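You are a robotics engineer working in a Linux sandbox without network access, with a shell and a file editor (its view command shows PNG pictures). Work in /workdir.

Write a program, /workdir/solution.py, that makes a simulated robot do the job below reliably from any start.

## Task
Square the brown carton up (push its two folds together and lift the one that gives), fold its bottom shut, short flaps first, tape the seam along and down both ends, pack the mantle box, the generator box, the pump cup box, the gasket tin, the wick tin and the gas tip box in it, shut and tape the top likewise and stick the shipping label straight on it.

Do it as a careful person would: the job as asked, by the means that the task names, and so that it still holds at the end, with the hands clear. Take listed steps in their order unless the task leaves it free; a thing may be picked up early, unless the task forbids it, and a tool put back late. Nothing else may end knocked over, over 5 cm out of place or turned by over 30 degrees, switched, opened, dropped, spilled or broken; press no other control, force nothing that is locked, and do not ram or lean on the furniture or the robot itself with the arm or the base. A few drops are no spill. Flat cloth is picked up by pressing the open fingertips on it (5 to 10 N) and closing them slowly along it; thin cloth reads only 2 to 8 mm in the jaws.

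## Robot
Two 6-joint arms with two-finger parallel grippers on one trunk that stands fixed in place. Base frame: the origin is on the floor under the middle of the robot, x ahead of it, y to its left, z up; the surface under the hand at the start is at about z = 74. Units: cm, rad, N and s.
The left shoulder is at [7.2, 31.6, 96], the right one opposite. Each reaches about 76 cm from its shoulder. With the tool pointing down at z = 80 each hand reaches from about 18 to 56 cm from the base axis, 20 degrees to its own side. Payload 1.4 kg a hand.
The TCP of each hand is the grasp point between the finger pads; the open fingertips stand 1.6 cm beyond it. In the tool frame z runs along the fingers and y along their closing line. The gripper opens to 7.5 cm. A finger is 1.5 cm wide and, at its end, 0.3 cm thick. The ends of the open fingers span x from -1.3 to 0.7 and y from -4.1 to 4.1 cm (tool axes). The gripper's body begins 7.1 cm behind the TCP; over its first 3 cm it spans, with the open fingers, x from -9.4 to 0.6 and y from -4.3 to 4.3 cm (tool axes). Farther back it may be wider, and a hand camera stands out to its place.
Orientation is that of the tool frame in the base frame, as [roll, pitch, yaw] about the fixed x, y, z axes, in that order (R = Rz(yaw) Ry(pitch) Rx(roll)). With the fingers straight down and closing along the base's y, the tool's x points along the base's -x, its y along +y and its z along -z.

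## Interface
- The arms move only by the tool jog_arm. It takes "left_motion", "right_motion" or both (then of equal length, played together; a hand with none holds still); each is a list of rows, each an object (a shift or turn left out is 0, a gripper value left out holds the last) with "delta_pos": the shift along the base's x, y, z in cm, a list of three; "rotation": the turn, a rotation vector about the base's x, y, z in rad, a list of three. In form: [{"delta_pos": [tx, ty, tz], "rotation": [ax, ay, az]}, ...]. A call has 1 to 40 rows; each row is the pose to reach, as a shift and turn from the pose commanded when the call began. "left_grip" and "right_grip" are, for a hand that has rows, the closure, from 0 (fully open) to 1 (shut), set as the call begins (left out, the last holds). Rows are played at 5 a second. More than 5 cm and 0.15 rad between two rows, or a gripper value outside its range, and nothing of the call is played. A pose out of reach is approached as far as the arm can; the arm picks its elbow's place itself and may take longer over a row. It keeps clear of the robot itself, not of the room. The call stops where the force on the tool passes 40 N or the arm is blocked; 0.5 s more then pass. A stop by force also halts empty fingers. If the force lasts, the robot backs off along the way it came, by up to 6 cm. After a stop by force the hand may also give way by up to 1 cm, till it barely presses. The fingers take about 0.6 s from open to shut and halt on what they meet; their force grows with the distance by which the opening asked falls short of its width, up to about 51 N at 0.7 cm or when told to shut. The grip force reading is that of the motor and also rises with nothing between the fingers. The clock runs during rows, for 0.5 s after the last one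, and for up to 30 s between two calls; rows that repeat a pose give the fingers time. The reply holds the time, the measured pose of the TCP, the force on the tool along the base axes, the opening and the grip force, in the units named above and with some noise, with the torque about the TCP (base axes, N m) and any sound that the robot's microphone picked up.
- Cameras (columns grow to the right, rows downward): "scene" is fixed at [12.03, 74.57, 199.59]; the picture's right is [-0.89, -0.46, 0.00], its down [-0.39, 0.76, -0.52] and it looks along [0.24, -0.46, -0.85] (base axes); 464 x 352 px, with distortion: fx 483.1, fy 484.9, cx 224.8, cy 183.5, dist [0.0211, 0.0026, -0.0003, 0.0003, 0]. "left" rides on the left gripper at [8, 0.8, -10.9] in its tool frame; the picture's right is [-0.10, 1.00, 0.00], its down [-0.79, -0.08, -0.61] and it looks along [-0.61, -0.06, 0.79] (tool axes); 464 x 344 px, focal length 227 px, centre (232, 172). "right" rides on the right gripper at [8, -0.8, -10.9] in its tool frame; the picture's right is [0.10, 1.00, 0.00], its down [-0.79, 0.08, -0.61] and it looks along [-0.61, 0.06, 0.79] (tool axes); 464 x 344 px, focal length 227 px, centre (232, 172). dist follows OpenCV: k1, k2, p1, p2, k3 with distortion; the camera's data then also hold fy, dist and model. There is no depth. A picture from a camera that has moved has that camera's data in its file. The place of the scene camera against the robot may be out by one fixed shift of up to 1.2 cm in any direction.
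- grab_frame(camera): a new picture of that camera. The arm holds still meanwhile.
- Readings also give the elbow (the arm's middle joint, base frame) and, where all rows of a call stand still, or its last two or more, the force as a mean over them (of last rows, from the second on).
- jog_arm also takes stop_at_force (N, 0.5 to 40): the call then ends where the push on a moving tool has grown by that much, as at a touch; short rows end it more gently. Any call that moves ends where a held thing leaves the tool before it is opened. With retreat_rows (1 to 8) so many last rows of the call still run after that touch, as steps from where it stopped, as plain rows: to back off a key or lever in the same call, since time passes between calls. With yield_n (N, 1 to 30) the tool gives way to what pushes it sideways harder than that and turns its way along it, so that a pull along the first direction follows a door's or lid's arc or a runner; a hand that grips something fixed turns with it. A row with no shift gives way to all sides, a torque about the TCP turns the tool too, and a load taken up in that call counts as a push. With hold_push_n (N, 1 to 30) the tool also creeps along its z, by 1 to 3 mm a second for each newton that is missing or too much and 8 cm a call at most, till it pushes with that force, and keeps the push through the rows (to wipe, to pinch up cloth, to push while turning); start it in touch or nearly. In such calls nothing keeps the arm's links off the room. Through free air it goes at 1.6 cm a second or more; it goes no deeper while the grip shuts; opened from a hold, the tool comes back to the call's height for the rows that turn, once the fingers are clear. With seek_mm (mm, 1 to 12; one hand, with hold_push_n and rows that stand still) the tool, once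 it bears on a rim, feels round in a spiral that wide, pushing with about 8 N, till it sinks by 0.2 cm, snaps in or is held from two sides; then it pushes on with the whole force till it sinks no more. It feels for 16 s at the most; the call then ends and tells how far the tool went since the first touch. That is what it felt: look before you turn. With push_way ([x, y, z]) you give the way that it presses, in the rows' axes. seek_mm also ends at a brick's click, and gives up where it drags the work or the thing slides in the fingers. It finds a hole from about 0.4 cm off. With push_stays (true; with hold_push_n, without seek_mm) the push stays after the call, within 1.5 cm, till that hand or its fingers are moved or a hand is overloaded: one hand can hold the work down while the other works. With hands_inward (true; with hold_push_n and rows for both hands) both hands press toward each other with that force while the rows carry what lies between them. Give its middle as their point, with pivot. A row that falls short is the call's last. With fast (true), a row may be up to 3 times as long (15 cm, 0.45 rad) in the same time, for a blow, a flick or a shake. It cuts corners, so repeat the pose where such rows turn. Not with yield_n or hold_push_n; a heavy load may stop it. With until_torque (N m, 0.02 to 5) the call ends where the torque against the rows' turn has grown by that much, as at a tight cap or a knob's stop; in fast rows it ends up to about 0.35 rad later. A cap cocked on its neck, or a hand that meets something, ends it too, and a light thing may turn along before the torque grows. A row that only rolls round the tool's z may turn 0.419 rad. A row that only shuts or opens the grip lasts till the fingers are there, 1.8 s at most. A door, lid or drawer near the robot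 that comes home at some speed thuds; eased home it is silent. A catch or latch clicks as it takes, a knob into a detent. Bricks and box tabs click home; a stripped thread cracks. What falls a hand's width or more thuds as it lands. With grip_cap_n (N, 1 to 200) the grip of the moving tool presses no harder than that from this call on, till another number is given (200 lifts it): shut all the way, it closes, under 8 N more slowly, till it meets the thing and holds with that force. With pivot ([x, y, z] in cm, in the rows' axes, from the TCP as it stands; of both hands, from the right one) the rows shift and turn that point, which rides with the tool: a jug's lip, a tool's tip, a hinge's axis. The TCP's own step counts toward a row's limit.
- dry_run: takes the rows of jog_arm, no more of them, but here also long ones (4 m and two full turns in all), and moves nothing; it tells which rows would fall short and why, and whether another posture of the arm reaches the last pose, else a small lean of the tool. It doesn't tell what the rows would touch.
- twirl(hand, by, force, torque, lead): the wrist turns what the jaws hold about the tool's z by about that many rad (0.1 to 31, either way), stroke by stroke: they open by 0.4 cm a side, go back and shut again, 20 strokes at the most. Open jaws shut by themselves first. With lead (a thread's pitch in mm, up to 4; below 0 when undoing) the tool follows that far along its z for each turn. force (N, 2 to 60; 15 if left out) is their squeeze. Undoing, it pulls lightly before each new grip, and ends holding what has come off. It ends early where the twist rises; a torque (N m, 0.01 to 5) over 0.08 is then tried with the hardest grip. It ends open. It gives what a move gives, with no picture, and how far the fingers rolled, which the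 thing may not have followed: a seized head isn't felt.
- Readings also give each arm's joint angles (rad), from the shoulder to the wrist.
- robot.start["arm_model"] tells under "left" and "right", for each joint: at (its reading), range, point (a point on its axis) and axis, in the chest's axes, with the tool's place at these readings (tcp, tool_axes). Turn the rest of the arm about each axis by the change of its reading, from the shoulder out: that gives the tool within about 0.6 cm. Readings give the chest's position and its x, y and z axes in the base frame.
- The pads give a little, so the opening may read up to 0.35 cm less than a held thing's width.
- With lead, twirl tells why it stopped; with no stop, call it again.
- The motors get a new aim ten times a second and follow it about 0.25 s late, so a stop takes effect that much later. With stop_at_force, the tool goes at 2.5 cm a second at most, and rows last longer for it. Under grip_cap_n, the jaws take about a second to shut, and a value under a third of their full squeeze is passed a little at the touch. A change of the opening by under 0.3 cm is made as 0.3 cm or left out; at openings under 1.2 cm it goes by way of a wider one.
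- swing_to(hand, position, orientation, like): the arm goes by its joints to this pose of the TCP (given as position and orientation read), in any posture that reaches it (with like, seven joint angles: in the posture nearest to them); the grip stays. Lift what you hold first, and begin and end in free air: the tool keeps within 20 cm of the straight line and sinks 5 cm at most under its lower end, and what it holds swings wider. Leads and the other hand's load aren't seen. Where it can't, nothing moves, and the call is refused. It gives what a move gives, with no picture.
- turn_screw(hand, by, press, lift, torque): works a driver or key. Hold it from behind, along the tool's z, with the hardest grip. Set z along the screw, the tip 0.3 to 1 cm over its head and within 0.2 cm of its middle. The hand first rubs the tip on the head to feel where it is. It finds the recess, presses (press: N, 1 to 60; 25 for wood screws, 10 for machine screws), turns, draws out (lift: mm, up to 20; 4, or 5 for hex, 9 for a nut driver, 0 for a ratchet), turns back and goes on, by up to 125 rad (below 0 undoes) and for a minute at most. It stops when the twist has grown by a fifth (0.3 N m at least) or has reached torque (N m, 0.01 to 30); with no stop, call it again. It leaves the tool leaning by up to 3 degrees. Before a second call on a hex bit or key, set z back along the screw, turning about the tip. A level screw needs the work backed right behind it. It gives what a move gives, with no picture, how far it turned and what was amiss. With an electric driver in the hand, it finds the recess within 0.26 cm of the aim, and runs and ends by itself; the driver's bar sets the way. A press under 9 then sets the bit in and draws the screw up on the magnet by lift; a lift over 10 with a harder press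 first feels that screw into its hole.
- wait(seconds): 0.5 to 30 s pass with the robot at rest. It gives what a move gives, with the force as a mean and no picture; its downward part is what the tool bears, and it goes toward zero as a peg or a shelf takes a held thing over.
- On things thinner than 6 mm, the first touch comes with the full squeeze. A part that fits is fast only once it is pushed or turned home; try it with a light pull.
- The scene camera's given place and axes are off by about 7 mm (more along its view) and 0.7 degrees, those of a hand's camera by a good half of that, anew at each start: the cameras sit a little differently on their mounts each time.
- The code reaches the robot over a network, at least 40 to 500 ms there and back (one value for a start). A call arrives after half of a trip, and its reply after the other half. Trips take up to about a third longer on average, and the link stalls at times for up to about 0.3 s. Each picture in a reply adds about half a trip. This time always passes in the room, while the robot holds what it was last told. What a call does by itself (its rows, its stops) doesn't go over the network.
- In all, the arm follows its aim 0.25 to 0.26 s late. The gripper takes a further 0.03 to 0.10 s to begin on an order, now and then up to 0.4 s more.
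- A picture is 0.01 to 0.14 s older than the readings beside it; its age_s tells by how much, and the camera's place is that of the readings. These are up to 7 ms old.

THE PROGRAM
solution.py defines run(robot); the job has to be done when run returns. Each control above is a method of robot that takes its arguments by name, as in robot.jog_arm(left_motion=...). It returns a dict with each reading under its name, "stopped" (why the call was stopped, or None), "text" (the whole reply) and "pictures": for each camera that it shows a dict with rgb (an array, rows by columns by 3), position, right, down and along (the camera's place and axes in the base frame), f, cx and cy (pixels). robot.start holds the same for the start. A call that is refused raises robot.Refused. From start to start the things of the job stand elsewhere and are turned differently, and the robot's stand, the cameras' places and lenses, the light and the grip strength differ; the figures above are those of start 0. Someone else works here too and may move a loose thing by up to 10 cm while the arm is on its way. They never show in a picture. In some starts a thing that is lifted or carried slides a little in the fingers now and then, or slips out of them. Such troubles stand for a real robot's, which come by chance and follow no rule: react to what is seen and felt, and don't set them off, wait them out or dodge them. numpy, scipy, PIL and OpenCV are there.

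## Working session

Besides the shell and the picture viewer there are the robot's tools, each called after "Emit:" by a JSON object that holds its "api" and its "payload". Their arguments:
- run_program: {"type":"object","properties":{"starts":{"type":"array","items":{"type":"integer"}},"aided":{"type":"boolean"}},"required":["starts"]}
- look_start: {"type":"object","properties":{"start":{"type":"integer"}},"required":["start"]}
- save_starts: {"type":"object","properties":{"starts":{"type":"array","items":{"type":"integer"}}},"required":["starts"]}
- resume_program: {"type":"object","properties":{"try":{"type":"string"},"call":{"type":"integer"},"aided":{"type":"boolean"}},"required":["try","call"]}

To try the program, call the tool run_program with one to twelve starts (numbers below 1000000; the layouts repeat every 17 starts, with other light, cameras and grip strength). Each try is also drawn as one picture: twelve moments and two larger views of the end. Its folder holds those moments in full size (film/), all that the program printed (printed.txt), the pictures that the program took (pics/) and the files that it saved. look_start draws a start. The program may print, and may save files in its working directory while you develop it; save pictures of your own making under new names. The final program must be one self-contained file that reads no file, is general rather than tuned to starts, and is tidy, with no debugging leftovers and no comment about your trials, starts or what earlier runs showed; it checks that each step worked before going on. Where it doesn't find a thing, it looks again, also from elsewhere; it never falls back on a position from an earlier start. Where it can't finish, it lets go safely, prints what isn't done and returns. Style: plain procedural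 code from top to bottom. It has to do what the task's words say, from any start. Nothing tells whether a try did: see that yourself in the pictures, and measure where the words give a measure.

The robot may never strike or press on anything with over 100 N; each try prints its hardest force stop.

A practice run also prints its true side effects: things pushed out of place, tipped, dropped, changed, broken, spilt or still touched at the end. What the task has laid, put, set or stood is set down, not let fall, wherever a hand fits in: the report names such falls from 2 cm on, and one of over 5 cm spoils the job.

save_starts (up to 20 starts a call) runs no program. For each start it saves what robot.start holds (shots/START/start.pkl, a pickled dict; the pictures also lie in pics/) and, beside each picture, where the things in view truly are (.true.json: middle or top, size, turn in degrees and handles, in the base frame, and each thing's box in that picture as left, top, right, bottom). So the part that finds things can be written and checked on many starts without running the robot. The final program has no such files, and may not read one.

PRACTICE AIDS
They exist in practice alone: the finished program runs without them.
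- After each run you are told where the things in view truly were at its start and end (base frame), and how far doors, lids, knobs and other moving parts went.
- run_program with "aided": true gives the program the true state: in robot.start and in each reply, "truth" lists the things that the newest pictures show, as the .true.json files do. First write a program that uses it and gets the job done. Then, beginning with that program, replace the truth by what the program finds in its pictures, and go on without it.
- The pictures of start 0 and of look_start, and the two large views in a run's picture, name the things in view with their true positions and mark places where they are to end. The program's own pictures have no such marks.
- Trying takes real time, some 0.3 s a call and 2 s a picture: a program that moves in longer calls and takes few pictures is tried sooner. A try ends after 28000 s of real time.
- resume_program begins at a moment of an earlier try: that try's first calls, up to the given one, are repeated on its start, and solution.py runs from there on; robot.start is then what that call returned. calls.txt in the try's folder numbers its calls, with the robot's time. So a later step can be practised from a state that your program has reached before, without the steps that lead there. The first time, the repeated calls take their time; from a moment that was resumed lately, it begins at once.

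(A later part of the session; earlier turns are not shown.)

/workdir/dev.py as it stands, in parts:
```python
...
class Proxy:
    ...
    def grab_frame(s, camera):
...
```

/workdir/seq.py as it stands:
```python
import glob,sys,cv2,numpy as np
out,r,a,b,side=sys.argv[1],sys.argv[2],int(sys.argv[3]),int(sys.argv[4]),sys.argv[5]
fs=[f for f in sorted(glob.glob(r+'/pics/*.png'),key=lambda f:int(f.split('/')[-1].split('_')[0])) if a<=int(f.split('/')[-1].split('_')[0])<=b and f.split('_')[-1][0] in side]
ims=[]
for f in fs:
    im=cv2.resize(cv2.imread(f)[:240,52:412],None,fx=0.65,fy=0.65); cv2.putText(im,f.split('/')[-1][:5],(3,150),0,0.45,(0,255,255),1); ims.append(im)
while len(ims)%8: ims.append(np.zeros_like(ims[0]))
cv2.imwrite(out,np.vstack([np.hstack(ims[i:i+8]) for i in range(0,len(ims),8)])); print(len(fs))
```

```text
truly, at the end (base frame, cm): brown carton middle [43.1, 2.7, 79.2], turned 12.0 degrees; shipping label middle [44.1, -1.3, 84.5], turned -77.0 degrees; brown carton left top flap middle [37.5, -6.2, 83.9], turned to 90.0 degrees (shut 90.0, open 0.0); brown carton back top flap middle [45.7, -8.5, 84.3], turned to 90.0 degrees (shut 90.0, open 0.0); red tape gun middle [49.2, -27.5, 78.1], turned -2.0 degrees; brown carton left wall middle [33.8, -7.1, 79.2], turned to 88.9 degrees (shut 90.0, open 0.0); brown carton back wall middle [46.5, -12.3, 79.2], turned to 91.1 degrees (shut 90.0, open 0.0); packing tool board middle [49.8, -34.5, 74.6], turned -91.0 degrees; label feeder middle [51.8, -43.1, 78.9], turned -91.0 degrees; brown carton front top flap middle [43.8, -1.0, 84.3], turned to 90.3 degrees (shut 90.0, open 0.0); order board middle [48.4, 42.3, 74.6], turned -21.0 degrees; brown carton right top flap middle [52.0, -3.3, 83.9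], turned to 90.2 degrees (shut 90.0, open 0.0)
truly, parts that move: brown carton back bottom flap turns from 90 (shut) to 0 (open) degrees: 0 at the start, -11.9 to 90.4 on the way, 90 at the end; brown carton front bottom flap turns from 90 (shut) to 0 (open) degrees: 0 at the start, -0.8 to 90.4 on the way, 90 at the end; brown carton back wall turns from 90 (shut) to 0 (open) degrees: 178 at the start, 45 to 178 on the way, 91.1 at the end; brown carton left bottom flap turns from 90 (shut) to 0 (open) degrees: 0 at the start, 0 to 164.9 on the way, 89.7 at the end; brown carton left wall turns from 90 (shut) to 0 (open) degrees: 2 at the start, 2 to 135 on the way, 88.9 at the end; brown carton back top flap turns from 90 (shut) to 0 (open) degrees: 0 at the start, -1.3 to 90.3 on the way, 90 at the end; brown carton front top flap turns from 90 (shut) to 0 (open) degrees: 0 at the start, -0.9 to 90.3 on the way, 90.3 at the end; brown carton right bottom flap turns from 90 (shut) to 0 (open) degrees: -0 at the start, -1.8 to 163.8 on the way, 89.9 at the end
The carton is packed, taped and labelled.

start 508: the program ran to its end; ended at 1206 s after 445 calls; force stops 0; side effects: none; picture: runs/183_start508/film.png
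truly, at the start (base frame, cm): brown carton middle [47.0, 9.8, 74.2], turned -90.0 degrees; mantle box middle [51.4, 33.1, 76.7], turned 177.0 degrees; brown carton inside top [42.5, 9.8, 81.8], turned -90.0 degrees; generator box middle [51.1, 54.6, 76.4], turned 178.0 degrees; pump cup box middle [40.9, 33.2, 76.6], turned -178.0 degrees; gasket tin middle [52.0, 43.6, 76.4], turned 177.0 degrees; wick tin middle [41.0, 43.7, 76.8], turned -178.0 degrees; gas tip box middle [40.1, 54.7, 76.5], turned -178.0 degrees; shipping label middle [51.0, -41.5, 82.7], turned -90.0 degrees; brown carton back bottom flap middle [38.1, -5.2, 75.1], turned to 0.0 degrees (shut 90.0, open 0.0); brown carton right bottom flap middle [38.5, -8.7, 74.4], turned to -0.0 degrees (shut 90.0, open 0.0); brown carton front bottom flap middle [38.1, 9.8, 74.2], turned to 0.0 degrees (shut 90.0, open 0.0); brown carton left bottom flap middle [38.5, 13.3, 74.8], turned to 0.0 degrees (shut 90.0, open 0.0); brown carton back wall middle [47.0, -5.2, 75.1], turned to 178.0 degrees (shut 90.0, open 0.0); order board middle [46.5, 44.1, 74.6], turned 179.0 degrees; brown carton left wall middle [47.0, 13.3, 74.8], turned to 2.0 degrees (shut 90.0, open 0.0)
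truly, at the end (base frame, cm): brown carton middle [44.5, 1.8, 79.2], turned 12.0 degrees; shipping label middle [45.1, -2.0, 84.5], turned -77.0 degrees; brown carton left top flap middle [38.8, -7.3, 83.9], turned to 90.0 degrees (shut 90.0, open 0.0); brown carton back top flap middle [46.7, -9.5, 84.3], turned to 90.0 degrees (shut 90.0, open 0.0); brown carton left wall middle [35.1, -8.0, 79.2], turned to 90.8 degrees (shut 90.0, open 0.0); brown carton back wall middle [47.5, -13.3, 79.2], turned to 89.2 degrees (shut 90.0, open 0.0); red tape gun middle [50.8, -26.1, 78.1], turned 0.0 degrees; brown carton front top flap middle [45.3, -1.9, 84.3], turned to 90.3 degrees (shut 90.0, open 0.0); packing tool board middle [51.5, -33.0, 74.6], turned -90.0 degrees; order board middle [46.5, 44.1, 74.6], turned 179.0 degrees; label feeder middle [53.6, -41.5, 78.9], turned -90.0 degrees; brown carton front bottom flap middle [45.3, -1.9, 74.2], turned to 90.0 degrees (shut 90.0, open 0.0); brown carton right wall middle [57.0, -3.4, 79.2], turned to 90.8 degrees (shut 90.0, open 0.0)
truly, parts that move: brown carton back bottom flap turns from 90 (shut) to 0 (open) degrees: 0 at the start, -10.9 to 90.3 on the way, 90 at the end; brown carton right bottom flap turns from 90 (shut) to 0 (open) degrees: -0 at the start, -1.6 to 161.9 on the way, 89.7 at the end; brown carton front bottom flap turns from 90 (shut) to 0 (open) degrees: 0 at the start, -0.1 to 90.3 on the way, 90 at the end; brown carton left bottom flap turns from 90 (shut) to 0 (open) degrees: 0 at the start, 0 to 169.9 on the way, 89.7 at the end; brown carton back wall turns from 90 (shut) to 0 (open) degrees: 178 at the start, 45 to 178 on the way, 89.2 at the end; brown carton left wall turns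 from 90 (shut) to 0 (open) degrees: 2 at the start, 2 to 135 on the way, 90.8 at the end; brown carton left top flap turns from 90 (shut) to 0 (open) degrees: 0 at the start, -1.4 to 162 on the way, 90 at the end; brown carton front top flap turns from 90 (shut) to 0 (open) degrees: 0 at the start, -1.1 to 90.3 on the way, 90.3 at the end
The carton is packed, taped and labelled.

start 509: the program ran to its end; ended at 1345 s after 450 calls; force stops 0; side effects: none; picture: runs/183_start509/film.png
truly, at the start (base frame, cm): brown carton middle [40.2, -0.7, 74.2], turned -91.0 degrees; mantle box middle [56.8, 30.3, 76.7], turned -96.0 degrees; brown carton inside top [35.7, -0.7, 81.8], turned -91.0 degrees; generator box middle [35.3, 31.3, 76.4], turned -96.0 degrees; pump cup box middle [56.0, 19.8, 76.6], turned -92.0 degrees; gasket tin middle [46.3, 31.5, 76.4], turned -96.0 degrees; wick tin middle [45.6, 20.5, 76.8], turned -92.0 degrees; gas tip box middle [34.5, 20.3, 76.5], turned -91.0 degrees; shipping label middle [41.4, -51.7, 82.7], turned -92.0 degrees; brown carton back bottom flap middle [31.0, -15.6, 75.1], turned to 0.0 degrees (shut 90.0, open 0.0); brown carton back wall middle [39.9, -15.7, 75.1], turned to 178.0 degrees (shut 90.0, open 0.0); brown carton front bottom flap middle [31.3, -0.6, 74.2], turned to 0.0 degrees (shut 90.0, open 0.0); brown carton left bottom flap middle [31.7, 2.9, 74.8], turned to 0.0 degrees (shut 90.0, open 0.0); brown carton left wall middle [40.2, 2.8, 74.8], turned to 2.0 degrees (shut 90.0, open 0.0); brown carton back top flap middle [48.8, -15.9, 75.1], turned to 0.0 degrees (shut 90.0, open 0.0); brown carton front top flap middle [49.1, -0.9, 74.2], turned to 0.0 degrees (shut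 90.0, open 0.0)
truly, at the end (base frame, cm): brown carton middle [44.2, 2.7, 79.2], turned 10.0 degrees; shipping label middle [44.9, -1.5, 84.5], turned -79.0 degrees; red tape gun middle [41.7, -36.3, 78.1], turned -2.0 degrees; brown carton left top flap middle [38.3, -6.1, 83.9], turned to 90.0 degrees (shut 90.0, open 0.0); brown carton back top flap middle [46.3, -8.6, 84.3], turned to 90.0 degrees (shut 90.0, open 0.0); order board middle [45.5, 26.1, 74.6], turned -94.0 degrees; brown carton left wall middle [34.6, -6.8, 79.2], turned to 89.4 degrees (shut 90.0, open 0.0); brown carton back wall middle [47.0, -12.4, 79.2], turned to 90.6 degrees (shut 90.0, open 0.0); packing tool board middle [42.2, -43.2, 74.6], turned -92.0 degrees; brown carton front top flap middle [44.8, -1.1, 84.3], turned to 90.3 degrees (shut 90.0, open 0.0); label feeder middle [44.0, -51.8, 78.9], turned -92.0 degrees; copper reserve cap middle [32.5, 61.2, 76.1], turned -90.0 degrees; black outer flame cap middle [41.0, 61.2, 76.4], turned -90.0 degrees
truly, parts that move: brown carton back bottom flap turns from 90 (shut) to 0 (open) degrees: 0 at the start, -11.2 to 90.3 on the way, 90 at the end; brown carton back wall turns from 90 (shut) to 0 (open) degrees: 178 at the start, 45 to 178 on the way, 90.6 at the end; brown carton front bottom flap turns from 90 (shut) to 0 (open) degrees: 0 at the start, -2.3 to 90.3 on the way, 90 at the end; brown carton left bottom flap turns from 90 (shut) to 0 (open) degrees: 0 at the start, 0 to 161.7 on the way, 89.7 at the end; brown carton left wall turns from 90 (shut) to 0 (open) degrees: 2 at the start, 2 to 135 on the way, 89.4 at the end; brown carton back top flap turns from 90 (shut) to 0 (open) degrees: 0 at the start, -1.3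 to 90.3 on the way, 90 at the end; brown carton front top flap turns from 90 (shut) to 0 (open) degrees: 0 at the start, -1.7 to 90.3 on the way, 90.3 at the end; brown carton left top flap turns from 90 (shut) to 0 (open) degrees: 0 at the start, -1.7 to 163.5 on the way, 90 at the end
The carton is packed, taped and labelled.

start 510: the program ran to its end; ended at 1207 s after 446 calls; force stops 0; side effects: none; picture: runs/183_start510/film.png
truly, at the start (base frame, cm): brown carton middle [40.6, 9.5, 74.2], turned -90.0 degrees; mantle box middle [56.5, 28.7, 76.7], turned 175.0 degrees; brown carton inside top [36.2, 9.5, 81.8], turned -90.0 degrees; generator box middle [57.2, 50.2, 76.4], turned 175.0 degrees; pump cup box middle [46.0, 29.3, 76.6], turned 179.0 degrees; gasket tin middle [57.6, 39.2, 76.4], turned 175.0 degrees; wick tin middle [46.6, 39.8, 76.8], turned 179.0 degrees; gas tip box middle [46.2, 50.8, 76.5], turned 179.0 degrees; shipping label middle [48.1, -40.1, 82.7], turned -91.0 degrees; brown carton back bottom flap middle [31.8, -5.5, 75.1], turned to 0.0 degrees (shut 90.0, open 0.0); brown carton front bottom flap middle [31.7, 9.5, 74.2], turned to 0.0 degrees (shut 90.0, open 0.0); brown carton left bottom flap middle [32.1, 13.0, 74.8], turned to 0.0 degrees (shut 90.0, open 0.0); brown carton back wall middle [40.7, -5.5, 75.1], turned to 178.0 degrees (shut 90.0, open 0.0); brown carton left wall middle [40.6, 13.0, 74.8], turned to 2.0 degrees (shut 90.0, open 0.0); brown carton back top flap middle [49.6, -5.5, 75.1], turned to 0.0 degrees (shut 90.0, open 0.0); brown carton front top flap middle [49.5, 9.5, 74.2], turned to 0.0 degrees (shut 90.0, open 0.0)
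truly, at the end (base frame, cm): brown carton middle [42.1, 3.0, 79.2], turned 13.0 degrees; shipping label middle [42.8, -0.9, 84.5], turned -76.0 degrees; brown carton left top flap middle [36.5, -6.2, 83.9], turned to 90.0 degrees (shut 90.0, open 0.0); brown carton back top flap middle [44.5, -8.3, 84.3], turned to 90.0 degrees (shut 90.0, open 0.0); red tape gun middle [48.2, -24.8, 78.1], turned -1.0 degrees; brown carton back wall middle [45.3, -12.1, 79.2], turned to 89.6 degrees (shut 90.0, open 0.0); brown carton left wall middle [32.8, -7.0, 79.2], turned to 90.4 degrees (shut 90.0, open 0.0); label feeder middle [50.7, -40.2, 78.9], turned -91.0 degrees; packing tool board middle [48.7, -31.7, 74.6], turned -91.0 degrees; brown carton front top flap middle [42.9, -0.8, 84.3], turned to 90.3 degrees (shut 90.0, open 0.0); brown carton right top flap middle [50.9, -2.9, 83.9], turned to 90.0 degrees (shut 90.0, open 0.0); order board middle [52.1, 40.0, 74.6], turned 177.0 degrees; brown carton right wall middle [54.6, -2.1, 79.2], turned to 90.4 degrees (shut 90.0, open 0.0)
truly, parts that move: brown carton back bottom flap turns from 90 (shut) to 0 (open) degrees: 0 at the start, -11.1 to 90.3 on the way, 90 at the end; brown carton front bottom flap turns from 90 (shut) to 0 (open) degrees: 0 at the start, -0.7 to 90.3 on the way, 90 at the end; brown carton left bottom flap turns from 90 (shut) to 0 (open) degrees: 0 at the start, 0 to 166.4 on the way, 89.7 at the end; brown carton back wall turns from 90 (shut) to 0 (open) degrees: 178 at the start, 45 to 178 on the way, 89.6 at the end; brown carton left wall turns from 90 (shut) to 0 (open) degrees: 2 at the start, 2 to 135 on the way, 90.4 at the end; brown carton back top flap turns from 90 (shut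) to 0 (open) degrees: 0 at the start, -0.9 to 90.3 on the way, 90 at the end; brown carton front top flap turns from 90 (shut) to 0 (open) degrees: 0 at the start, -1.4 to 90.3 on the way, 90.3 at the end; brown carton left top flap turns from 90 (shut) to 0 (open) degrees: 0 at the start, -1.2 to 164 on the way, 90 at the end
The carton is packed, taped and labelled.

start 511: the program ran to its end; ended at 1198 s after 438 calls; force stops 0; side effects: none; picture: runs/183_start511/film.png
truly, at the start (base frame, cm): brown carton middle [51.4, 10.1, 74.2], turned -88.0 degrees; mantle box middle [43.4, 39.2, 76.7], turned 67.0 degrees; brown carton inside top [46.9, 9.9, 81.8], turned -88.0 degrees; generator box middle [63.7, 32.1, 76.4], turned 68.0 degrees; pump cup box middle [47.1, 49.1, 76.6], turned 72.0 degrees; gasket tin middle [53.0, 35.1, 76.4], turned 67.0 degrees; wick tin middle [56.9, 45.4, 76.8], turned 72.0 degrees; gas tip box middle [67.6, 42.4, 76.5], turned 72.0 degrees; shipping label middle [54.4, -39.9, 82.7], turned -89.0 degrees; brown carton back bottom flap middle [43.0, -5.2, 75.1], turned to 0.0 degrees (shut 90.0, open 0.0); brown carton front bottom flap middle [42.5, 9.8, 74.2], turned to 0.0 degrees (shut 90.0, open 0.0); brown carton left bottom flap middle [42.8, 13.3, 74.8], turned to 0.0 degrees (shut 90.0, open 0.0); brown carton back wall middle [51.9, -4.9, 75.1], turned to 178.0 degrees (shut 90.0, open 0.0); brown carton left wall middle [51.3, 13.6, 74.8], turned to 2.0 degrees (shut 90.0, open 0.0); copper reserve cap middle [47.5, 71.2, 76.1], turned -90.0 degrees; brown carton back top flap middle [60.7, -4.7, 75.1], turned to 0.0 degrees (shut 90.0, open 0.0)
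truly, at the end (base frame, cm): brown carton middle [43.7, 2.7, 79.2], turned 9.0 degrees; shipping label middle [44.1, -1.9, 84.5], turned -80.0 degrees; brown carton left top flap middle [37.6, -6.0, 83.9], turned to 90.0 degrees (shut 90.0, open 0.0); brown carton back top flap middle [45.5, -8.7, 84.3], turned to 90.0 degrees (shut 90.0, open 0.0); brown carton back wall middle [46.1, -12.5, 79.2], turned to 90.3 degrees (shut 90.0, open 0.0); brown carton left wall middle [33.9, -6.6, 79.2], turned to 89.7 degrees (shut 90.0, open 0.0); brown carton front top flap middle [44.3, -1.1, 84.3], turned to 90.3 degrees (shut 90.0, open 0.0); red tape gun middle [54.3, -24.4, 78.1], turned 0.0 degrees; packing tool board middle [54.8, -31.4, 74.6], turned -89.0 degrees; label feeder middle [57.0, -39.9, 78.9], turned -89.0 degrees; brown carton right top flap middle [52.2, -3.8, 83.7], turned to 92.8 degrees (shut 90.0, open 0.0); order board middle [55.4, 40.0, 74.6], turned 69.0 degrees
truly, parts that move: brown carton back bottom flap turns from 90 (shut) to 0 (open) degrees: 0 at the start, -11.6 to 90.3 on the way, 90 at the end; brown carton front bottom flap turns from 90 (shut) to 0 (open) degrees: 0 at the start, -0.4 to 90.3 on the way, 90 at the end; brown carton left bottom flap turns from 90 (shut) to 0 (open) degrees: 0 at the start, 0 to 162.3 on the way, 89.7 at the end; brown carton back wall turns from 90 (shut) to 0 (open) degrees: 178 at the start, 45 to 178 on the way, 90.3 at the end; brown carton left wall turns from 90 (shut) to 0 (open) degrees: 2 at the start, 2 to 135 on the way, 89.7 at the end; brown carton back top flap turns from 90 (shut) to 0 (open) degrees: 0 at the start, -1.2 to 90.4 on the way, 90 at the end; brown carton left top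 flap turns from 90 (shut) to 0 (open) degrees: 0 at the start, -1.4 to 156.6 on the way, 90 at the end; brown carton front top flap turns from 90 (shut) to 0 (open) degrees: 0 at the start, -1.7 to 90.3 on the way, 90.3 at the end
The carton is packed, taped and labelled.

start 512: the program ran to its end; ended at 1454 s after 476 calls; force stops 0; side effects: none; picture: runs/183_start512/film.png
truly, at the start (base frame, cm): brown carton middle [47.0, -0.2, 74.2], turned -90.0 degrees; mantle box middle [56.9, 23.1, 76.7], turned 167.0 degrees; brown carton inside top [42.5, -0.2, 81.8], turned -90.0 degrees; generator box middle [60.3, 44.3, 76.4], turned 168.0 degrees; pump cup box middle [46.6, 25.0, 76.6], turned 172.0 degrees; gasket tin middle [59.3, 33.3, 76.4], turned 167.0 degrees; wick tin middle [48.5, 35.3, 76.8], turned 172.0 degrees; gas tip box middle [49.5, 46.3, 76.5], turned 172.0 degrees; shipping label middle [51.0, -51.5, 82.7], turned -90.0 degrees; brown carton front bottom flap middle [38.1, -0.2, 74.2], turned to 0.0 degrees (shut 90.0, open 0.0); brown carton left bottom flap middle [38.5, 3.3, 74.8], turned to 0.0 degrees (shut 90.0, open 0.0); brown carton back bottom flap middle [38.1, -15.2, 75.1], turned to 0.0 degrees (shut 90.0, open 0.0); brown carton left wall middle [47.0, 3.3, 74.8], turned to 2.0 degrees (shut 90.0, open 0.0); brown carton back wall middle [47.0, -15.2, 75.1], turned to 178.0 degrees (shut 90.0, open 0.0); copper reserve cap middle [42.5, 61.2, 76.1], turned -90.0 degrees; brown carton left top flap middle [55.5, 3.3, 74.8], turned to 0.0 degrees (shut 90.0, open 0.0)
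truly, at the end (base frame, cm): brown carton middle [42.3, 2.6, 79.2], turned 11.0 degrees; shipping label middle [43.4, -1.9, 84.5], turned -80.0 degrees; brown carton left top flap middle [36.4, -6.3, 83.9], turned to 90.0 degrees (shut 90.0, open 0.0); brown carton back top flap middle [44.4, -8.7, 84.3], turned to 90.0 degrees (shut 90.0, open 0.0); brown carton back wall middle [45.1, -12.5, 79.2], turned to 90.1 degrees (shut 90.0, open 0.0); brown carton left wall middle [32.7, -7.0, 79.2], turned to 89.9 degrees (shut 90.0, open 0.0); red tape gun middle [51.1, -36.0, 78.1], turned 0.0 degrees; brown carton front top flap middle [43.0, -1.1, 84.3], turned to 90.3 degrees (shut 90.0, open 0.0); brown carton right top flap middle [50.9, -3.6, 83.7], turned to 93.3 degrees (shut 90.0, open 0.0); order board middle [54.0, 34.8, 74.6], turned 169.0 degrees; packing tool board middle [51.5, -43.0, 74.6], turned -90.0 degrees; label feeder middle [53.6, -51.5, 78.9], turned -90.0 degrees; brown carton right wall middle [54.7, -2.9, 79.2], turned to 89.9 degrees (shut 90.0, open 0.0)
truly, parts that move: brown carton front bottom flap turns from 90 (shut) to 0 (open) degrees: 0 at the start, -0.6 to 90.3 on the way, 90 at the end; brown carton left bottom flap turns from 90 (shut) to 0 (open) degrees: 0 at the start, 0 to 158.2 on the way, 89.7 at the end; brown carton back bottom flap turns from 90 (shut) to 0 (open) degrees: 0 at the start, -7.3 to 90.3 on the way, 90 at the end; brown carton left wall turns from 90 (shut) to 0 (open) degrees: 2 at the start, 2 to 135 on the way, 89.9 at the end; brown carton back wall turns from 90 (shut) to 0 (open) degrees: 178 at the start, 45 to 178 on the way, 90.1 at the end; brown carton left top flap turns from 90 (shut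) to 0 (open) degrees: 0 at the start, -1.3 to 165.6 on the way, 90 at the end; brown carton back top flap turns from 90 (shut) to 0 (open) degrees: 0 at the start, -1.2 to 90.4 on the way, 90 at the end; brown carton front top flap turns from 90 (shut) to 0 (open) degrees: 0 at the start, -1.6 to 90.4 on the way, 90.3 at the end
The carton is packed, taped and labelled.
```

```bash
cd /workdir && cat p/p6_job.py && python3 - <<'E'
r='runs/183_start503'
L=[l.split() for l in open(r+'/calls.txt') if l[0].isdigit()]
print(' '.join('%s:%s%s'%(l[0],l[1],l[3][0]) for l in L[38:]))
E
ls runs/183_start503/pics | grep png | sort -n | tail -22 | tr '\n' ' '
```

```text
# ---------------------------------------------------------------- looking round

SURVEY = np.array([[0.89, -0.22, 1.59, 1.32, 2.13, -0.49], [0.68, -0.19, 1.93, 1.4, 2.36, -1.0],
                   [1.0, -0.06, 2.47, 1.24, 2.45, -0.47], [0.62, 0.11, 2.37, -0.23, 2.34, -1.66],
                   [0.08, 0.66, 0.88, 1.41, 1.03, -0.98], [0.34, 0.55, 0.97, 1.18, 1.64, 0.56],
                   [0.08, 0.74, 0.95, 1.42, 0.82, 1.33], [-0.22, 0.34, 1.34, 1.13, 1.52, 1.49],
                   [0.08, 0.56, 1.49, 0.59, 0.85, 1.43], [0.06, -0.27, 2.52, 0.27, 1.02, 1.28],
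                   [-0.53, -0.58, 2.1, 1.18, 0.96, 0.71], [-0.38, -0.31, 1.56, 1.35, 1.28, 0.3]])
known = {}                        # where things were seen last, or are expected: x, y, heading and more


def survey():
    """Look round with both hands, calibrate the arms on these views and find everything; if need be, again from elsewhere."""
    views = []
    for change in (0, 0.1, -0.1):
        for q in SURVEY:
            swing({hand: [forward(hand, q + change * vec(0.5, -0.5, 0, -0.5, 1, -2))[:2]] for hand in SIDE},
                  jaws=dict.fromkeys(SIDE, OPEN), hold=3)
            views = views[-31:] + [look(hand) for hand in SIDE]
        try:
            calibrate(views)
            balance(views)
            return take_stock(views)
        except Trouble as trouble:
            last_trouble = trouble
    raise last_trouble


def take_stock(views):
    def note(name, found, least=0.25):
        if found[1] < least:
            raise Trouble('the %s is not to be seen' % name)
        known[name] = found[0]

    coloured = [name for name in ORDER if ORDER[name][0] in HUES]
    for name in coloured:
        note(name, find_item(name, views, GRID[..., 1] > 0), least_score(name))
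    middle = np.median([known[name] for name in coloured], axis=0)
    note('order board', find_board(ORDER_BOARD, views, within(middle, 9), range(0, 180, 4)))
    for name in ORDER.keys() - coloured:
        note(name, find_item(name, views, inside(ORDER_BOARD, known['order board'])), least_score(name))
    note('gun', find_gun(views, GRID[..., 1] < 0))
    note('label', find_label(views, within(known['gun'][:2] - (14, 10), 16)))
    note('tool board', find_board(TOOL_BOARD, views, within(known['label'][:2] + (0.5, 8.5), 4), known['label'][2] + np.arange(-6, 7, 2)))
    known['sheet'] = sheet_foot(views)
    known['table edge'] = known['tool board'][0] - 19.5
    note('flat carton', find_flat(views, room_map() > 0))


def room_map():
    """How far each cell between the boards is from them."""
    between_boards = (GRID[..., 1] > known['tool board'][1]) & (GRID[..., 1] < known['order board'][1])
    free = between_boards & ~inside(ORDER_BOARD, known['order board']) & ~inside(TOOL_BOARD, known['tool board'])
    room, depth = (cv2.distanceTransform(cells.astype(np.uint8), cv2.DIST_L2, 5) for cells in (free, ~free))
    return CELL * (room - depth)


def free_place(outline, wish, room=1.5):
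    """The place beside the wished one where an outline has so much room between the boards, or the most."""
    rim = np.vstack([np.linspace(a, b, 40) for a, b in zip(outline, np.roll(outline, 1, 0))]) @ turn(Z, wish[2]).T
    shifts = np.arange(-20, 20, 0.25)
    cells = (rim[:, :2] + wish[:2] + shifts[:, None, None] * Y[:2] - GRID[0, 0, :2]) / CELL
    rooms = sample(room_map(), cells[..., ::-1]).min(1)
    return wish + shifts[np.argmax(np.minimum(rooms, room) - 0.01 * np.abs(shifts))] * Y


def frame(place, z=0):
    """Middle, forward axis and left axis of something that lies level."""
    return vec(place[0], place[1], z), direction(place[2]), direction(place[2] + 90)


# ---------------------------------------------------------------- squaring the carton

def see_flat():
    for offset in (vec(-14, 19, 33), vec(-20, 14, 38), vec(-8, 22, 30)):
        views = watch(frame(known['flat carton'], TABLE)[0], offset=offset)
        place, score = fit(placed(FLAT_CARTON), known['flat carton'], [1.5, 1.5, 4], views, 'tan')
        if score < 0.33:
            place, score = find_flat(views, room_map() > 0)
        if score > 0.33:
            known['flat carton'] = vec(place[0], place[1], wrapped(place[2]))
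            return known['flat carton']
    raise Trouble('the flat carton is not to be seen')


def drag_flat(start, goal):
    """Press a finger of each hand on the flat carton and slide it, keeping off the boards."""
    mean = (start[2] + goal[2]) / 2
    apart = min(13, 10.3 / max(0.1, abs(sin(mean))))
    way = [start] + [free_place(FLAT, place) for place in np.linspace(start, goal, 7)[1:-1]] + [goal]

    def spot(hand, place):
        return frame(place, 75)[0] + turn(Z, place[2] - mean) @ vec(0, apart * SIDE[hand], 0)

    def press(place, up=0, force=0, drag=0):
        def waypoint(hand):
            p, along = spot(hand, place) + up * Z, unit(spot(hand, goal) - spot(hand, start))
            return leaning(hand, p, tool(tilted(outward(hand, p), 10), -X), drag * along - force * Z)
        return waypoint

    swing({hand: [press(start, 5)(hand)] for hand in SIDE}, jaws=dict.fromkeys(SIDE, 0))
    both(press(start, 1.2), step=1)
    both(press(start), press(start, 0, 7), step=0.4)
    both(*[press(place, 0, 7, 3) for place in way], step=0.9, hold=2)
    both(press(goal), press(goal, 6), step=1.5)


def lay_out():
    """Bring the flat carton to where both hands can work on it. Large turns are made in steps, near the table's edge."""
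    for _ in range(12):
        place = see_flat()
        if abs(place[2]) > 35:
            x = max(39, known['table edge'] + 11)
            goal = free_place(FLAT, vec(x, place[1], place[2] - (35 if abs(place[0] - x) < 3 else 10) * np.sign(place[2])))
        else:
            goal = free_place(FLAT, vec(min(51, known['sheet'] - 13.3), place[1], 0))
        if (np.abs(place - goal) < (1.5, 2, 5)).all():
            return
        drag_flat(place, goal)
        known['flat carton'] = goal
    raise Trouble('the flat carton does not slide into place')


def on_flap(ahead, left, pitch):
    """Axes for jaws that take the flat carton's near flap by its faces."""
    return tool(tilted(ahead, 90 - pitch) * cos(12) + left * sin(12), -left)


def hook_flap():
    """Get a finger of the right hand under the upper layer's long flap while the left holds the carton, and grip it."""
    for _ in range(4):
        middle, ahead, left = frame(known['flat carton'], TABLE)
        R = on_flap(ahead, left, 33)

        def finger(along, up, force=ZERO, R=R, opening=OPEN):
            return tipped(middle - 6.5 * left + along * ahead + up * Z + (opening / 2 + 0.3) * R[:, 1] * np.sign(R[2, 1]), R, force)

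        def pin(aside, up, force=0):
            p = middle + (aside - 0.5) * left + 2.5 * ahead + up * Z
            return leaning('left', p, tool(0.45 * ahead - 0.9 * left - Z, -ahead), -force * Z)

        swing({'left': [pin(12, 10)], 'right': [finger(-13, 9)]}, jaws={'left': 0, 'right': OPEN})
        move({'left': [pin(0, 3)], 'right': [finger(-14, 2.5)]}, step=1.5)
        move({'left': [pin(0, 0.8), pin(0, 0.8, 12)], 'right': [finger(-14, 0.5), finger(-14, -0.9)]}, step=0.35, hold=1)
        floor = pose('right')[0][2] - finger(0, 0)[0][2]
        go('right', finger(-14, floor + 0.6), finger(-13, floor + 0.15), finger(-11, floor + 0.25), step=0.4)
        edge = (pose('right')[0] - finger(0, 0)[0]) @ ahead
        go('right', finger(edge + 0.1, floor + 1.4, ahead + Z), finger(edge + 3, floor + 0.9, 4 * ahead + Z), step=0.4)
        depth = (pose('right')[0] - finger(0, 0)[0]) @ ahead
        go('right', finger(depth, floor + 0.7), step=0.4)
        go('left', pin(0, 0.8), pin(0, 4), pin(12, 10), step=2)
        go('right', finger(depth + 1.2, floor + 7.5, R=on_flap(ahead, left, 29), opening=0.4), jaws=0, step=1, hold=4)
        if 0.12 < width('right') < 0.45:
            return
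        go('right', finger(depth, floor + 1.5), finger(-14.5, 1.5), finger(-14, 9), jaws=OPEN, step=0.8)
        lay_out()
    raise Trouble('the flap of the flat carton cannot be gripped')


def square_up():
    """Press the two folds toward each other and raise the upper layer, on past square because the card springs back."""
    _, ahead, left = frame(known['flat carton'])
    far = level(pose('right')[0]) + TABLE * Z + 24.7 * left + 23.5 * ahead            # where the left fold meets the table
    shift = far[1] - free_place(rectangle(25, 22), vec(far[0] - 12.5, min(far[1], 8) - 11, 0))[1] - 11

    def opened(angle, push=0, gap=0, up=0):
        pitch, bend = np.interp(angle, [15, 75], [24, 0]), np.interp(angle, [30, 75, 100, 130], [0, 12, 10, 13])
        along, normal = np.array([ahead, Z]) @ turn(left, pitch).T
        fold = far - 12.9 * along - np.interp(angle, [30, 90], [0, shift]) * left + CARD * normal
        held = fold - (15 * cos(angle) + 9.5) * left - 12 * along + (15 * sin(angle) + 0.4 + 7 * sin(bend)) * normal
        stop = fold - 2 * along
        force = push * unit(held - stop + np.interp(angle, [0, 40], [4, 0]) * normal)
        R = tool(0.4 * ahead - np.interp(angle, [40, 100], [0.05, 0.8]) * left - Z, -ahead)
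        tip = stop + (0.6 + gap) * left + R[:, 2] * min(stop[2] - 74.5, 3) / -R[2, 2]
        twist = turn(ahead, np.interp(angle, [2, 15, 40, 65], [0, 6, 6, 0]))
        return {'left': tipped(tip + up * Z, R, force),
                'right': (held, twist @ on_flap(ahead, left, pitch + bend), -force - np.interp(angle, [70, 100], [0, 7]) * Z)}.get

    swing({'left': [opened(2, gap=3.5, up=7)('left')], 'right': [opened(2)('right')]})
    go('left', opened(2, gap=3)('left'), step=1.5)
    go('left', opened(2)('left'), step=0.6)
    both(opened(2, 6), step=0.6)
    both(*[opened(angle, push) for angle, push in ((15, 7), (30, 8), (50, 8), (65, 7), (80, 6), (100, 4))], step=0.7, hold=2)
    both(opened(100, gap=5, up=4), opened(110, gap=12, up=10), opened(128, gap=17, up=18), step=1, hold=2)
    go('right', opened(110)('right'), opened(90)('right')[:2], step=1.2)
    if not grips('right'):
        raise Trouble('the carton slipped from the fingers')


def hang_up():
    """Hang the squared carton from its flap, turn it lengthwise and set it down bottom up. Tells whether it stayed in the fingers."""
    def held(pitch, yaw):
        return turn(Z, -yaw) @ turn(Y, pitch) @ on_flap(X, Y, 0)

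    def over_table(y, z, R):       # as far from the table's edge as the arm reaches
        options = [(vec(x, y, z), R) for x in np.arange(min(known['sheet'] - 19, 47), 30, -0.5)]
        return max(options, key=lambda option: min(margin('right', *option), 0.06))

    known['carton'], known['rim'] = np.r_[folding_place(), 0, 0, 0, 0, -5], BOTTOM_UP
    middle, ahead, left = frame(known['carton'], 99.2)
    p, end, R = aim['right'][0], middle + ahead - 8.4 * left, held(96, 90 - known['carton'][2])
    way = [over_table(y, z, held(pitch, yaw)) for y, z, pitch, yaw in ((p[1], 105.5, 55, 0), (middle[1], 106, 67, 0),
           (middle[1] - 2, 105, 77, 20), (middle[1] - 5.5, 104, 87, 45), (end[1], 103.5, 95, 75))]
    if not go('right', (p + 7 * Z, held(25, 0)), *way, (end + 3 * Z, lean('right', end + 3 * Z, R, 0.04)), step=1.5, angle=0.07):
        return False
    go('right', (end, R), step=0.5, hold=2)
    grip('right', 3)
    go('right', (end + vec(-3, 0, 6), turn(Y, -10) @ R))
    return True


def see_dropped(guess):
    """Look how the dropped carton has come to rest. Gives its place if it lies on its side."""
    middle, ahead, _ = frame(guess, 88)
    views = watch(middle, SIDE, vec(-15, 24, 30)) + watch(middle, SIDE, vec(-4, 27, 32))
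    spots = [(middle + along * ahead)[:2] for along in (-10, -4, 2, 8)]
    standing = best_fit(open_carton(BOTTOM_UP), [np.r_[spot, guess[2] + 90, -10, 0, 0, 0, 0] for spot in spots],
                        (3, 3, 10, 10, 1, 1, 1, 1), views, 'tan', 20)
    lying = best_fit(lying_carton, [np.r_[spot, guess[2], -10] for spot in spots], (3, 3, 10, 12), views, 'tan', 20)
    known['carton'] = standing[0]
    return lying[0] if lying[1] > max(standing[1], 0.2) else None


def push_lying(place):
    """Push the lying carton away by the edge of its upper flap, so that a hand can get behind it. Gives its new place."""
    def fingers(where, back=0, up=0):
        near_end, ahead = lying_carton(where)[0][[1, 2, 5, 6]], direction(where[2])
        return leaning('right', level(near_end.mean(0)) + (near_end[0, 2] - 2 + up) * Z - back * ahead, tool(tilted(ahead, 15), -ahead))

    goal = vec(min(48, known['sheet'] - 16), place[1], 0, place[3])
    swing({'right': [fingers(place, 3, 9)], 'left': [parked('left')]}, jaws={'right': OPEN})
    go('right', fingers(place, 3), fingers(place, 1), fingers(goal, 1), fingers(goal, 4), fingers(goal, 4, 9), step=0.8)
    return goal


def grip_lying(place):
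    """Take the lying carton by its upper flap again."""
    _, ahead, left = frame(place)
    for aside, pitch in itertools.product((1.5, 4, 7), (12, 16, 22, 30)):
        edge, R = lying_carton(place)[0][1:3].mean(0) + aside * left, on_flap(ahead, left, pitch)
        way = [(edge - 4 * ahead + 9 * Z + 6 * left, R), (edge - 3.5 * R[:, 2], R), (edge + 0.3 * ahead, R)]
        if all(margin('right', *waypoint) > 0.04 for waypoint in way):
            swing({'right': way[:1], 'left': [parked('left')]}, jaws={'right': 6})
            go('right', *way[1:], step=0.8, hold=2)
            grip('right', 0, hold=5)
            return grips('right') or go('right', *way[::-1], jaws=6, step=0.8)
    raise Trouble('the fallen carton is out of reach')


def stand_up():
    for _ in range(7):
        if grips('right'):
            if hang_up():
                break
            p, R = pose('right')
            place = vec(p[0], p[1], heading(-R[:, 0]) - 93)
            withdraw('right')
        place = see_dropped(place)
        if place is None:
            break
        if place[0] < 43 or abs(place[2]) > 25:
            place = push_lying(place)
        else:
            grip_lying(place)
    else:
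        raise Trouble('the carton keeps slipping from the fingers')
    see_carton((2, 2, 4, 10, 4, 4, 4, 6))


39:67.5g 40:70.9j 41:72.4j 42:74.6j 43:78.4j 44:80.8j 45:84.4j 46:84.4g 47:84.5g 48:88.6j 49:91.2j 50:94.8j 51:98.1j 52:101.1j 53:102.3j 54:106.1j 55:108.2j 56:110.3j 57:111.9j 58:113.7j 59:115.0j 60:122.9j 61:129.3j 62:131.6j 63:137.2j 64:138.8j 65:139.6j 66:142.5j 67:146.1j 68:146.2g 69:146.3g 70:148.7j 71:148.8g 72:148.8g 73:157.4j 74:157.4g 75:157.5g 76:170.5j 77:170.6g 78:170.7g 79:187.5j 80:187.5g 81:187.6g 82:207.0j 83:207.8j 84:210.7j 85:212.1j 86:212.8j 87:215.8j
030_left.png 031_right.png 034_left.png 035_right.png 037_left.png 038_right.png 041_left.png 042_right.png 045_left.png 046_right.png 056_left.png 057_right.png 086_left.png 087_right.png 089_left.png 090_right.png 093_left.png 094_right.png 097_left.png 098_right.png 101_left.png 102_right.png 
```

View /workdir/runs/183_start503/film.png

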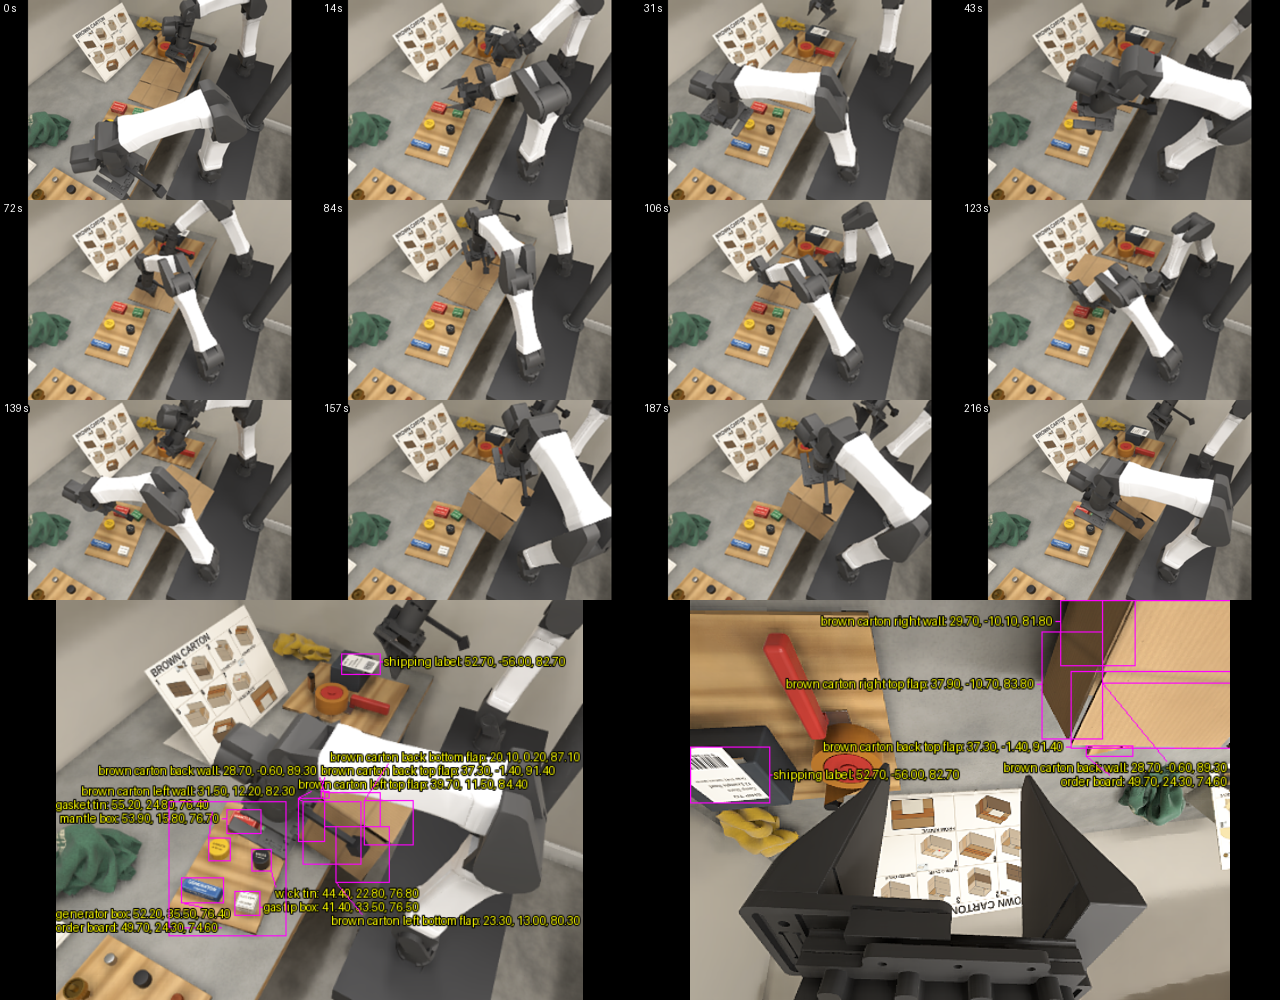

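```bash
cd /workdir && cat > solution.py <<'E'
import numpy as np, cv2
def run(robot):
    s=robot.start
    print(s['text'][:900])
    r=robot.grab_frame(camera='scene')
    for t in r['truth']:
        if t['name'].startswith('brown') or 'mantle' in t['name'] or 'pump' in t['name']: print(t['name'],t['centre'],t.get('tilt'))
    robot.grab_frame(camera='right'); robot.grab_frame(camera='left')
E
ls runs/183_start503/film
```

```text
00_0s.png
01_14s.png
02_31s.png
03_43s.png
04_72s.png
05_84s.png
06_106s.png
07_123s.png
08_139s.png
09_157s.png
10_187s.png
11_216s.png
```

Emit:
{"api": "resume_program", "payload": {"try": "183_start503", "call": 64, "aided": true}}

```text
start 503: the program crashed; ended at 139 s after 1 calls; force stops 0; side effects: none; picture: runs/184_start503/film.png
truly, at the start (base frame, cm): brown carton middle [45.4, -5.9, 74.2], turned -86.0 degrees; mantle box middle [56.6, 14.4, 76.7], turned -172.0 degrees; brown carton inside top [40.9, -6.2, 81.8], turned -86.0 degrees; generator box middle [52.2, 35.5, 76.4], turned -171.0 degrees; pump cup box middle [46.3, 12.5, 76.6], turned -167.0 degrees; gasket tin middle [55.2, 24.8, 76.4], turned -172.0 degrees; wick tin middle [44.4, 22.8, 76.8], turned -167.0 degrees; gas tip box middle [41.4, 33.5, 76.5], turned -167.0 degrees; brown carton front bottom flap middle [36.5, -6.5, 74.2], turned to 0.0 degrees (shut 90.0, open 0.0); brown carton left bottom flap middle [36.7, -3.0, 74.8], turned to 0.0 degrees (shut 90.0, open 0.0); brown carton back bottom flap middle [37.5, -21.5, 75.1], turned to 0.0 degrees (shut 90.0, open 0.0); brown carton left wall middle [45.2, -2.4, 74.8], turned to 2.0 degrees (shut 90.0, open 0.0); copper reserve cap middle [42.5, 56.2, 76.1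], turned -90.0 degrees; brown carton back wall middle [46.4, -20.9, 75.1], turned to 178.0 degrees (shut 90.0, open 0.0); winged air valve middle [42.5, 63.3, 76.2], turned -90.0 degrees; brown carton left top flap middle [53.6, -1.9, 74.8], turned to 0.0 degrees (shut 90.0, open 0.0)
truly, at the end (base frame, cm): brown carton middle [32.6, 2.7, 74.8], turned -95.0 degrees; mantle box middle [53.9, 15.8, 76.7], turned -169.0 degrees; generator box middle [52.2, 35.5, 76.4], turned -171.0 degrees; pump cup box middle [46.0, 14.3, 76.6], turned 173.0 degrees; gasket tin middle [55.2, 24.8, 76.4], turned -172.0 degrees; wick tin middle [44.4, 22.8, 76.8], turned -167.0 degrees; gas tip box middle [41.4, 33.5, 76.5], turned -167.0 degrees; shipping label middle [52.7, -56.0, 82.7], turned -89.0 degrees; brown carton back top flap middle [37.3, -1.4, 91.4], turned to -0.3 degrees (shut 90.0, open 0.0); brown carton back wall middle [28.7, -0.6, 89.3], turned to 103.0 degrees (shut 90.0, open 0.0); brown carton left top flap middle [39.7, 11.5, 84.4], turned to -0.7 degrees (shut 90.0, open 0.0); order board middle [49.7, 24.3, 74.6], turned -170.0 degrees; brown carton left wall middle [31.5, 12.2, 82.3], turned to 77.0 degrees (shut 90.0, open 0.0); brown carton back bottom flap middle [20.1, 0.2, 87.1], turned to 1.2 degrees (shut 90.0, open 0.0); brown carton front top flap middle [41.1, 2.0, 77.0], turned to 1.1 degrees (shut 90.0, open 0.0); brown carton left bottom flap middle [23.3, 13.0, 80.3], turned to -0.7 degrees (shut 90.0, open 0.0)
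truly, parts that move: brown carton front bottom flap turns from 90 (shut) to 0 (open) degrees: 0 at the start, 0 to 1.7 on the way, 1.3 at the end; brown carton left bottom flap turns from 90 (shut) to 0 (open) degrees: 0 at the start, -0.7 to 0 on the way, -0.7 at the end; brown carton back bottom flap turns from 90 (shut) to 0 (open) degrees: 0 at the start, -5.1 to 7.9 on the way, 1.2 at the end; brown carton left wall turns from 90 (shut) to 0 (open) degrees: 2 at the start, 2 to 135 on the way, 77 at the end; brown carton back wall turns from 90 (shut) to 0 (open) degrees: 178 at the start, 45 to 178 on the way, 103 at the end; brown carton left top flap turns from 90 (shut) to 0 (open) degrees: 0 at the start, -1.2 to 0 on the way, -0.7 at the end; brown carton back top flap turns from 90 (shut) to 0 (open) degrees: 0 at the start, -0.4 to 0 on the way, -0.3 at the end; brown carton front top flap turns from 90 (shut) to 0 (open) degrees: 0 at the start, 0 to 1.1 on the way, 1.1 at the end
clock: 138.8
left_position: [50.02, 23.02, 93.36]
left_orientation: [-2.45, 0.229, -2.915]
left_contact_force: [0.7, 0.4, -0.7]
left_mean force: [0.29, -0.2, -0.1]
left_wrist_torque: [0.02, 0.0, 0.02]
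left_gripper_width: 0.0
left_gripper_force: 44.3
left_joint angles: [-0.086, 0.555, 0.0, 1.442, 0.81, 0.918, 0.173]
left_elbow: [21.8, 31.41, 118.39]
right_position: [37.15, -5.66, 104.53]
right_orientation: [-2.899, 0.126, -1.848]
right_contact_force: [1.6, 1.3, 1.1]
right_mean force: [1.28, 1.0, 1.51]
right_wrist_torque: [-0.03, 0.01, 0.03]
right_gripper_width: 2.01
right_gripper_force: 0.1
right_joint angles: [0.78, 0.475, 0.0, 0.979, 1.461, 1.721, -0.515]
right_elbow: [16.0, -20.12, 119.5]
right joints allow a turn about the tool's z of: [2.618, -1.571]
chest position: [-0.0, 0.02, 96.0]
chest axes: [[1.0, 0.0, 0.0], [0.0, 1.0, 0.0], [0.0, 0.0, 1.0]]
brown carton [32.6, 2.7, 74.8] 14
mantle box [53.9, 15.8, 76.7] 0
Traceback (most recent call last):
  File "solution.py", line 7, in run
    if t['name'].startswith('brown') or 'mantle' in t['name'] or 'pump' in t['name']: print(t['name'],t['centre'],t.get('tilt'))
                                                                                                      ~^^^^^^^^^^
KeyError: 'centre'
```

```bash
cd /workdir && cat > solution.py <<'E'
import numpy as np, cv2
def run(robot):
    s=robot.start
    print('\n'.join(l for l in s['text'].split('\n') if not l.startswith(('left','chest')))[:1100])
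E
python3 seq.py /tmp/s.png runs/183_start503 56 102 lr
```

```text
12
```

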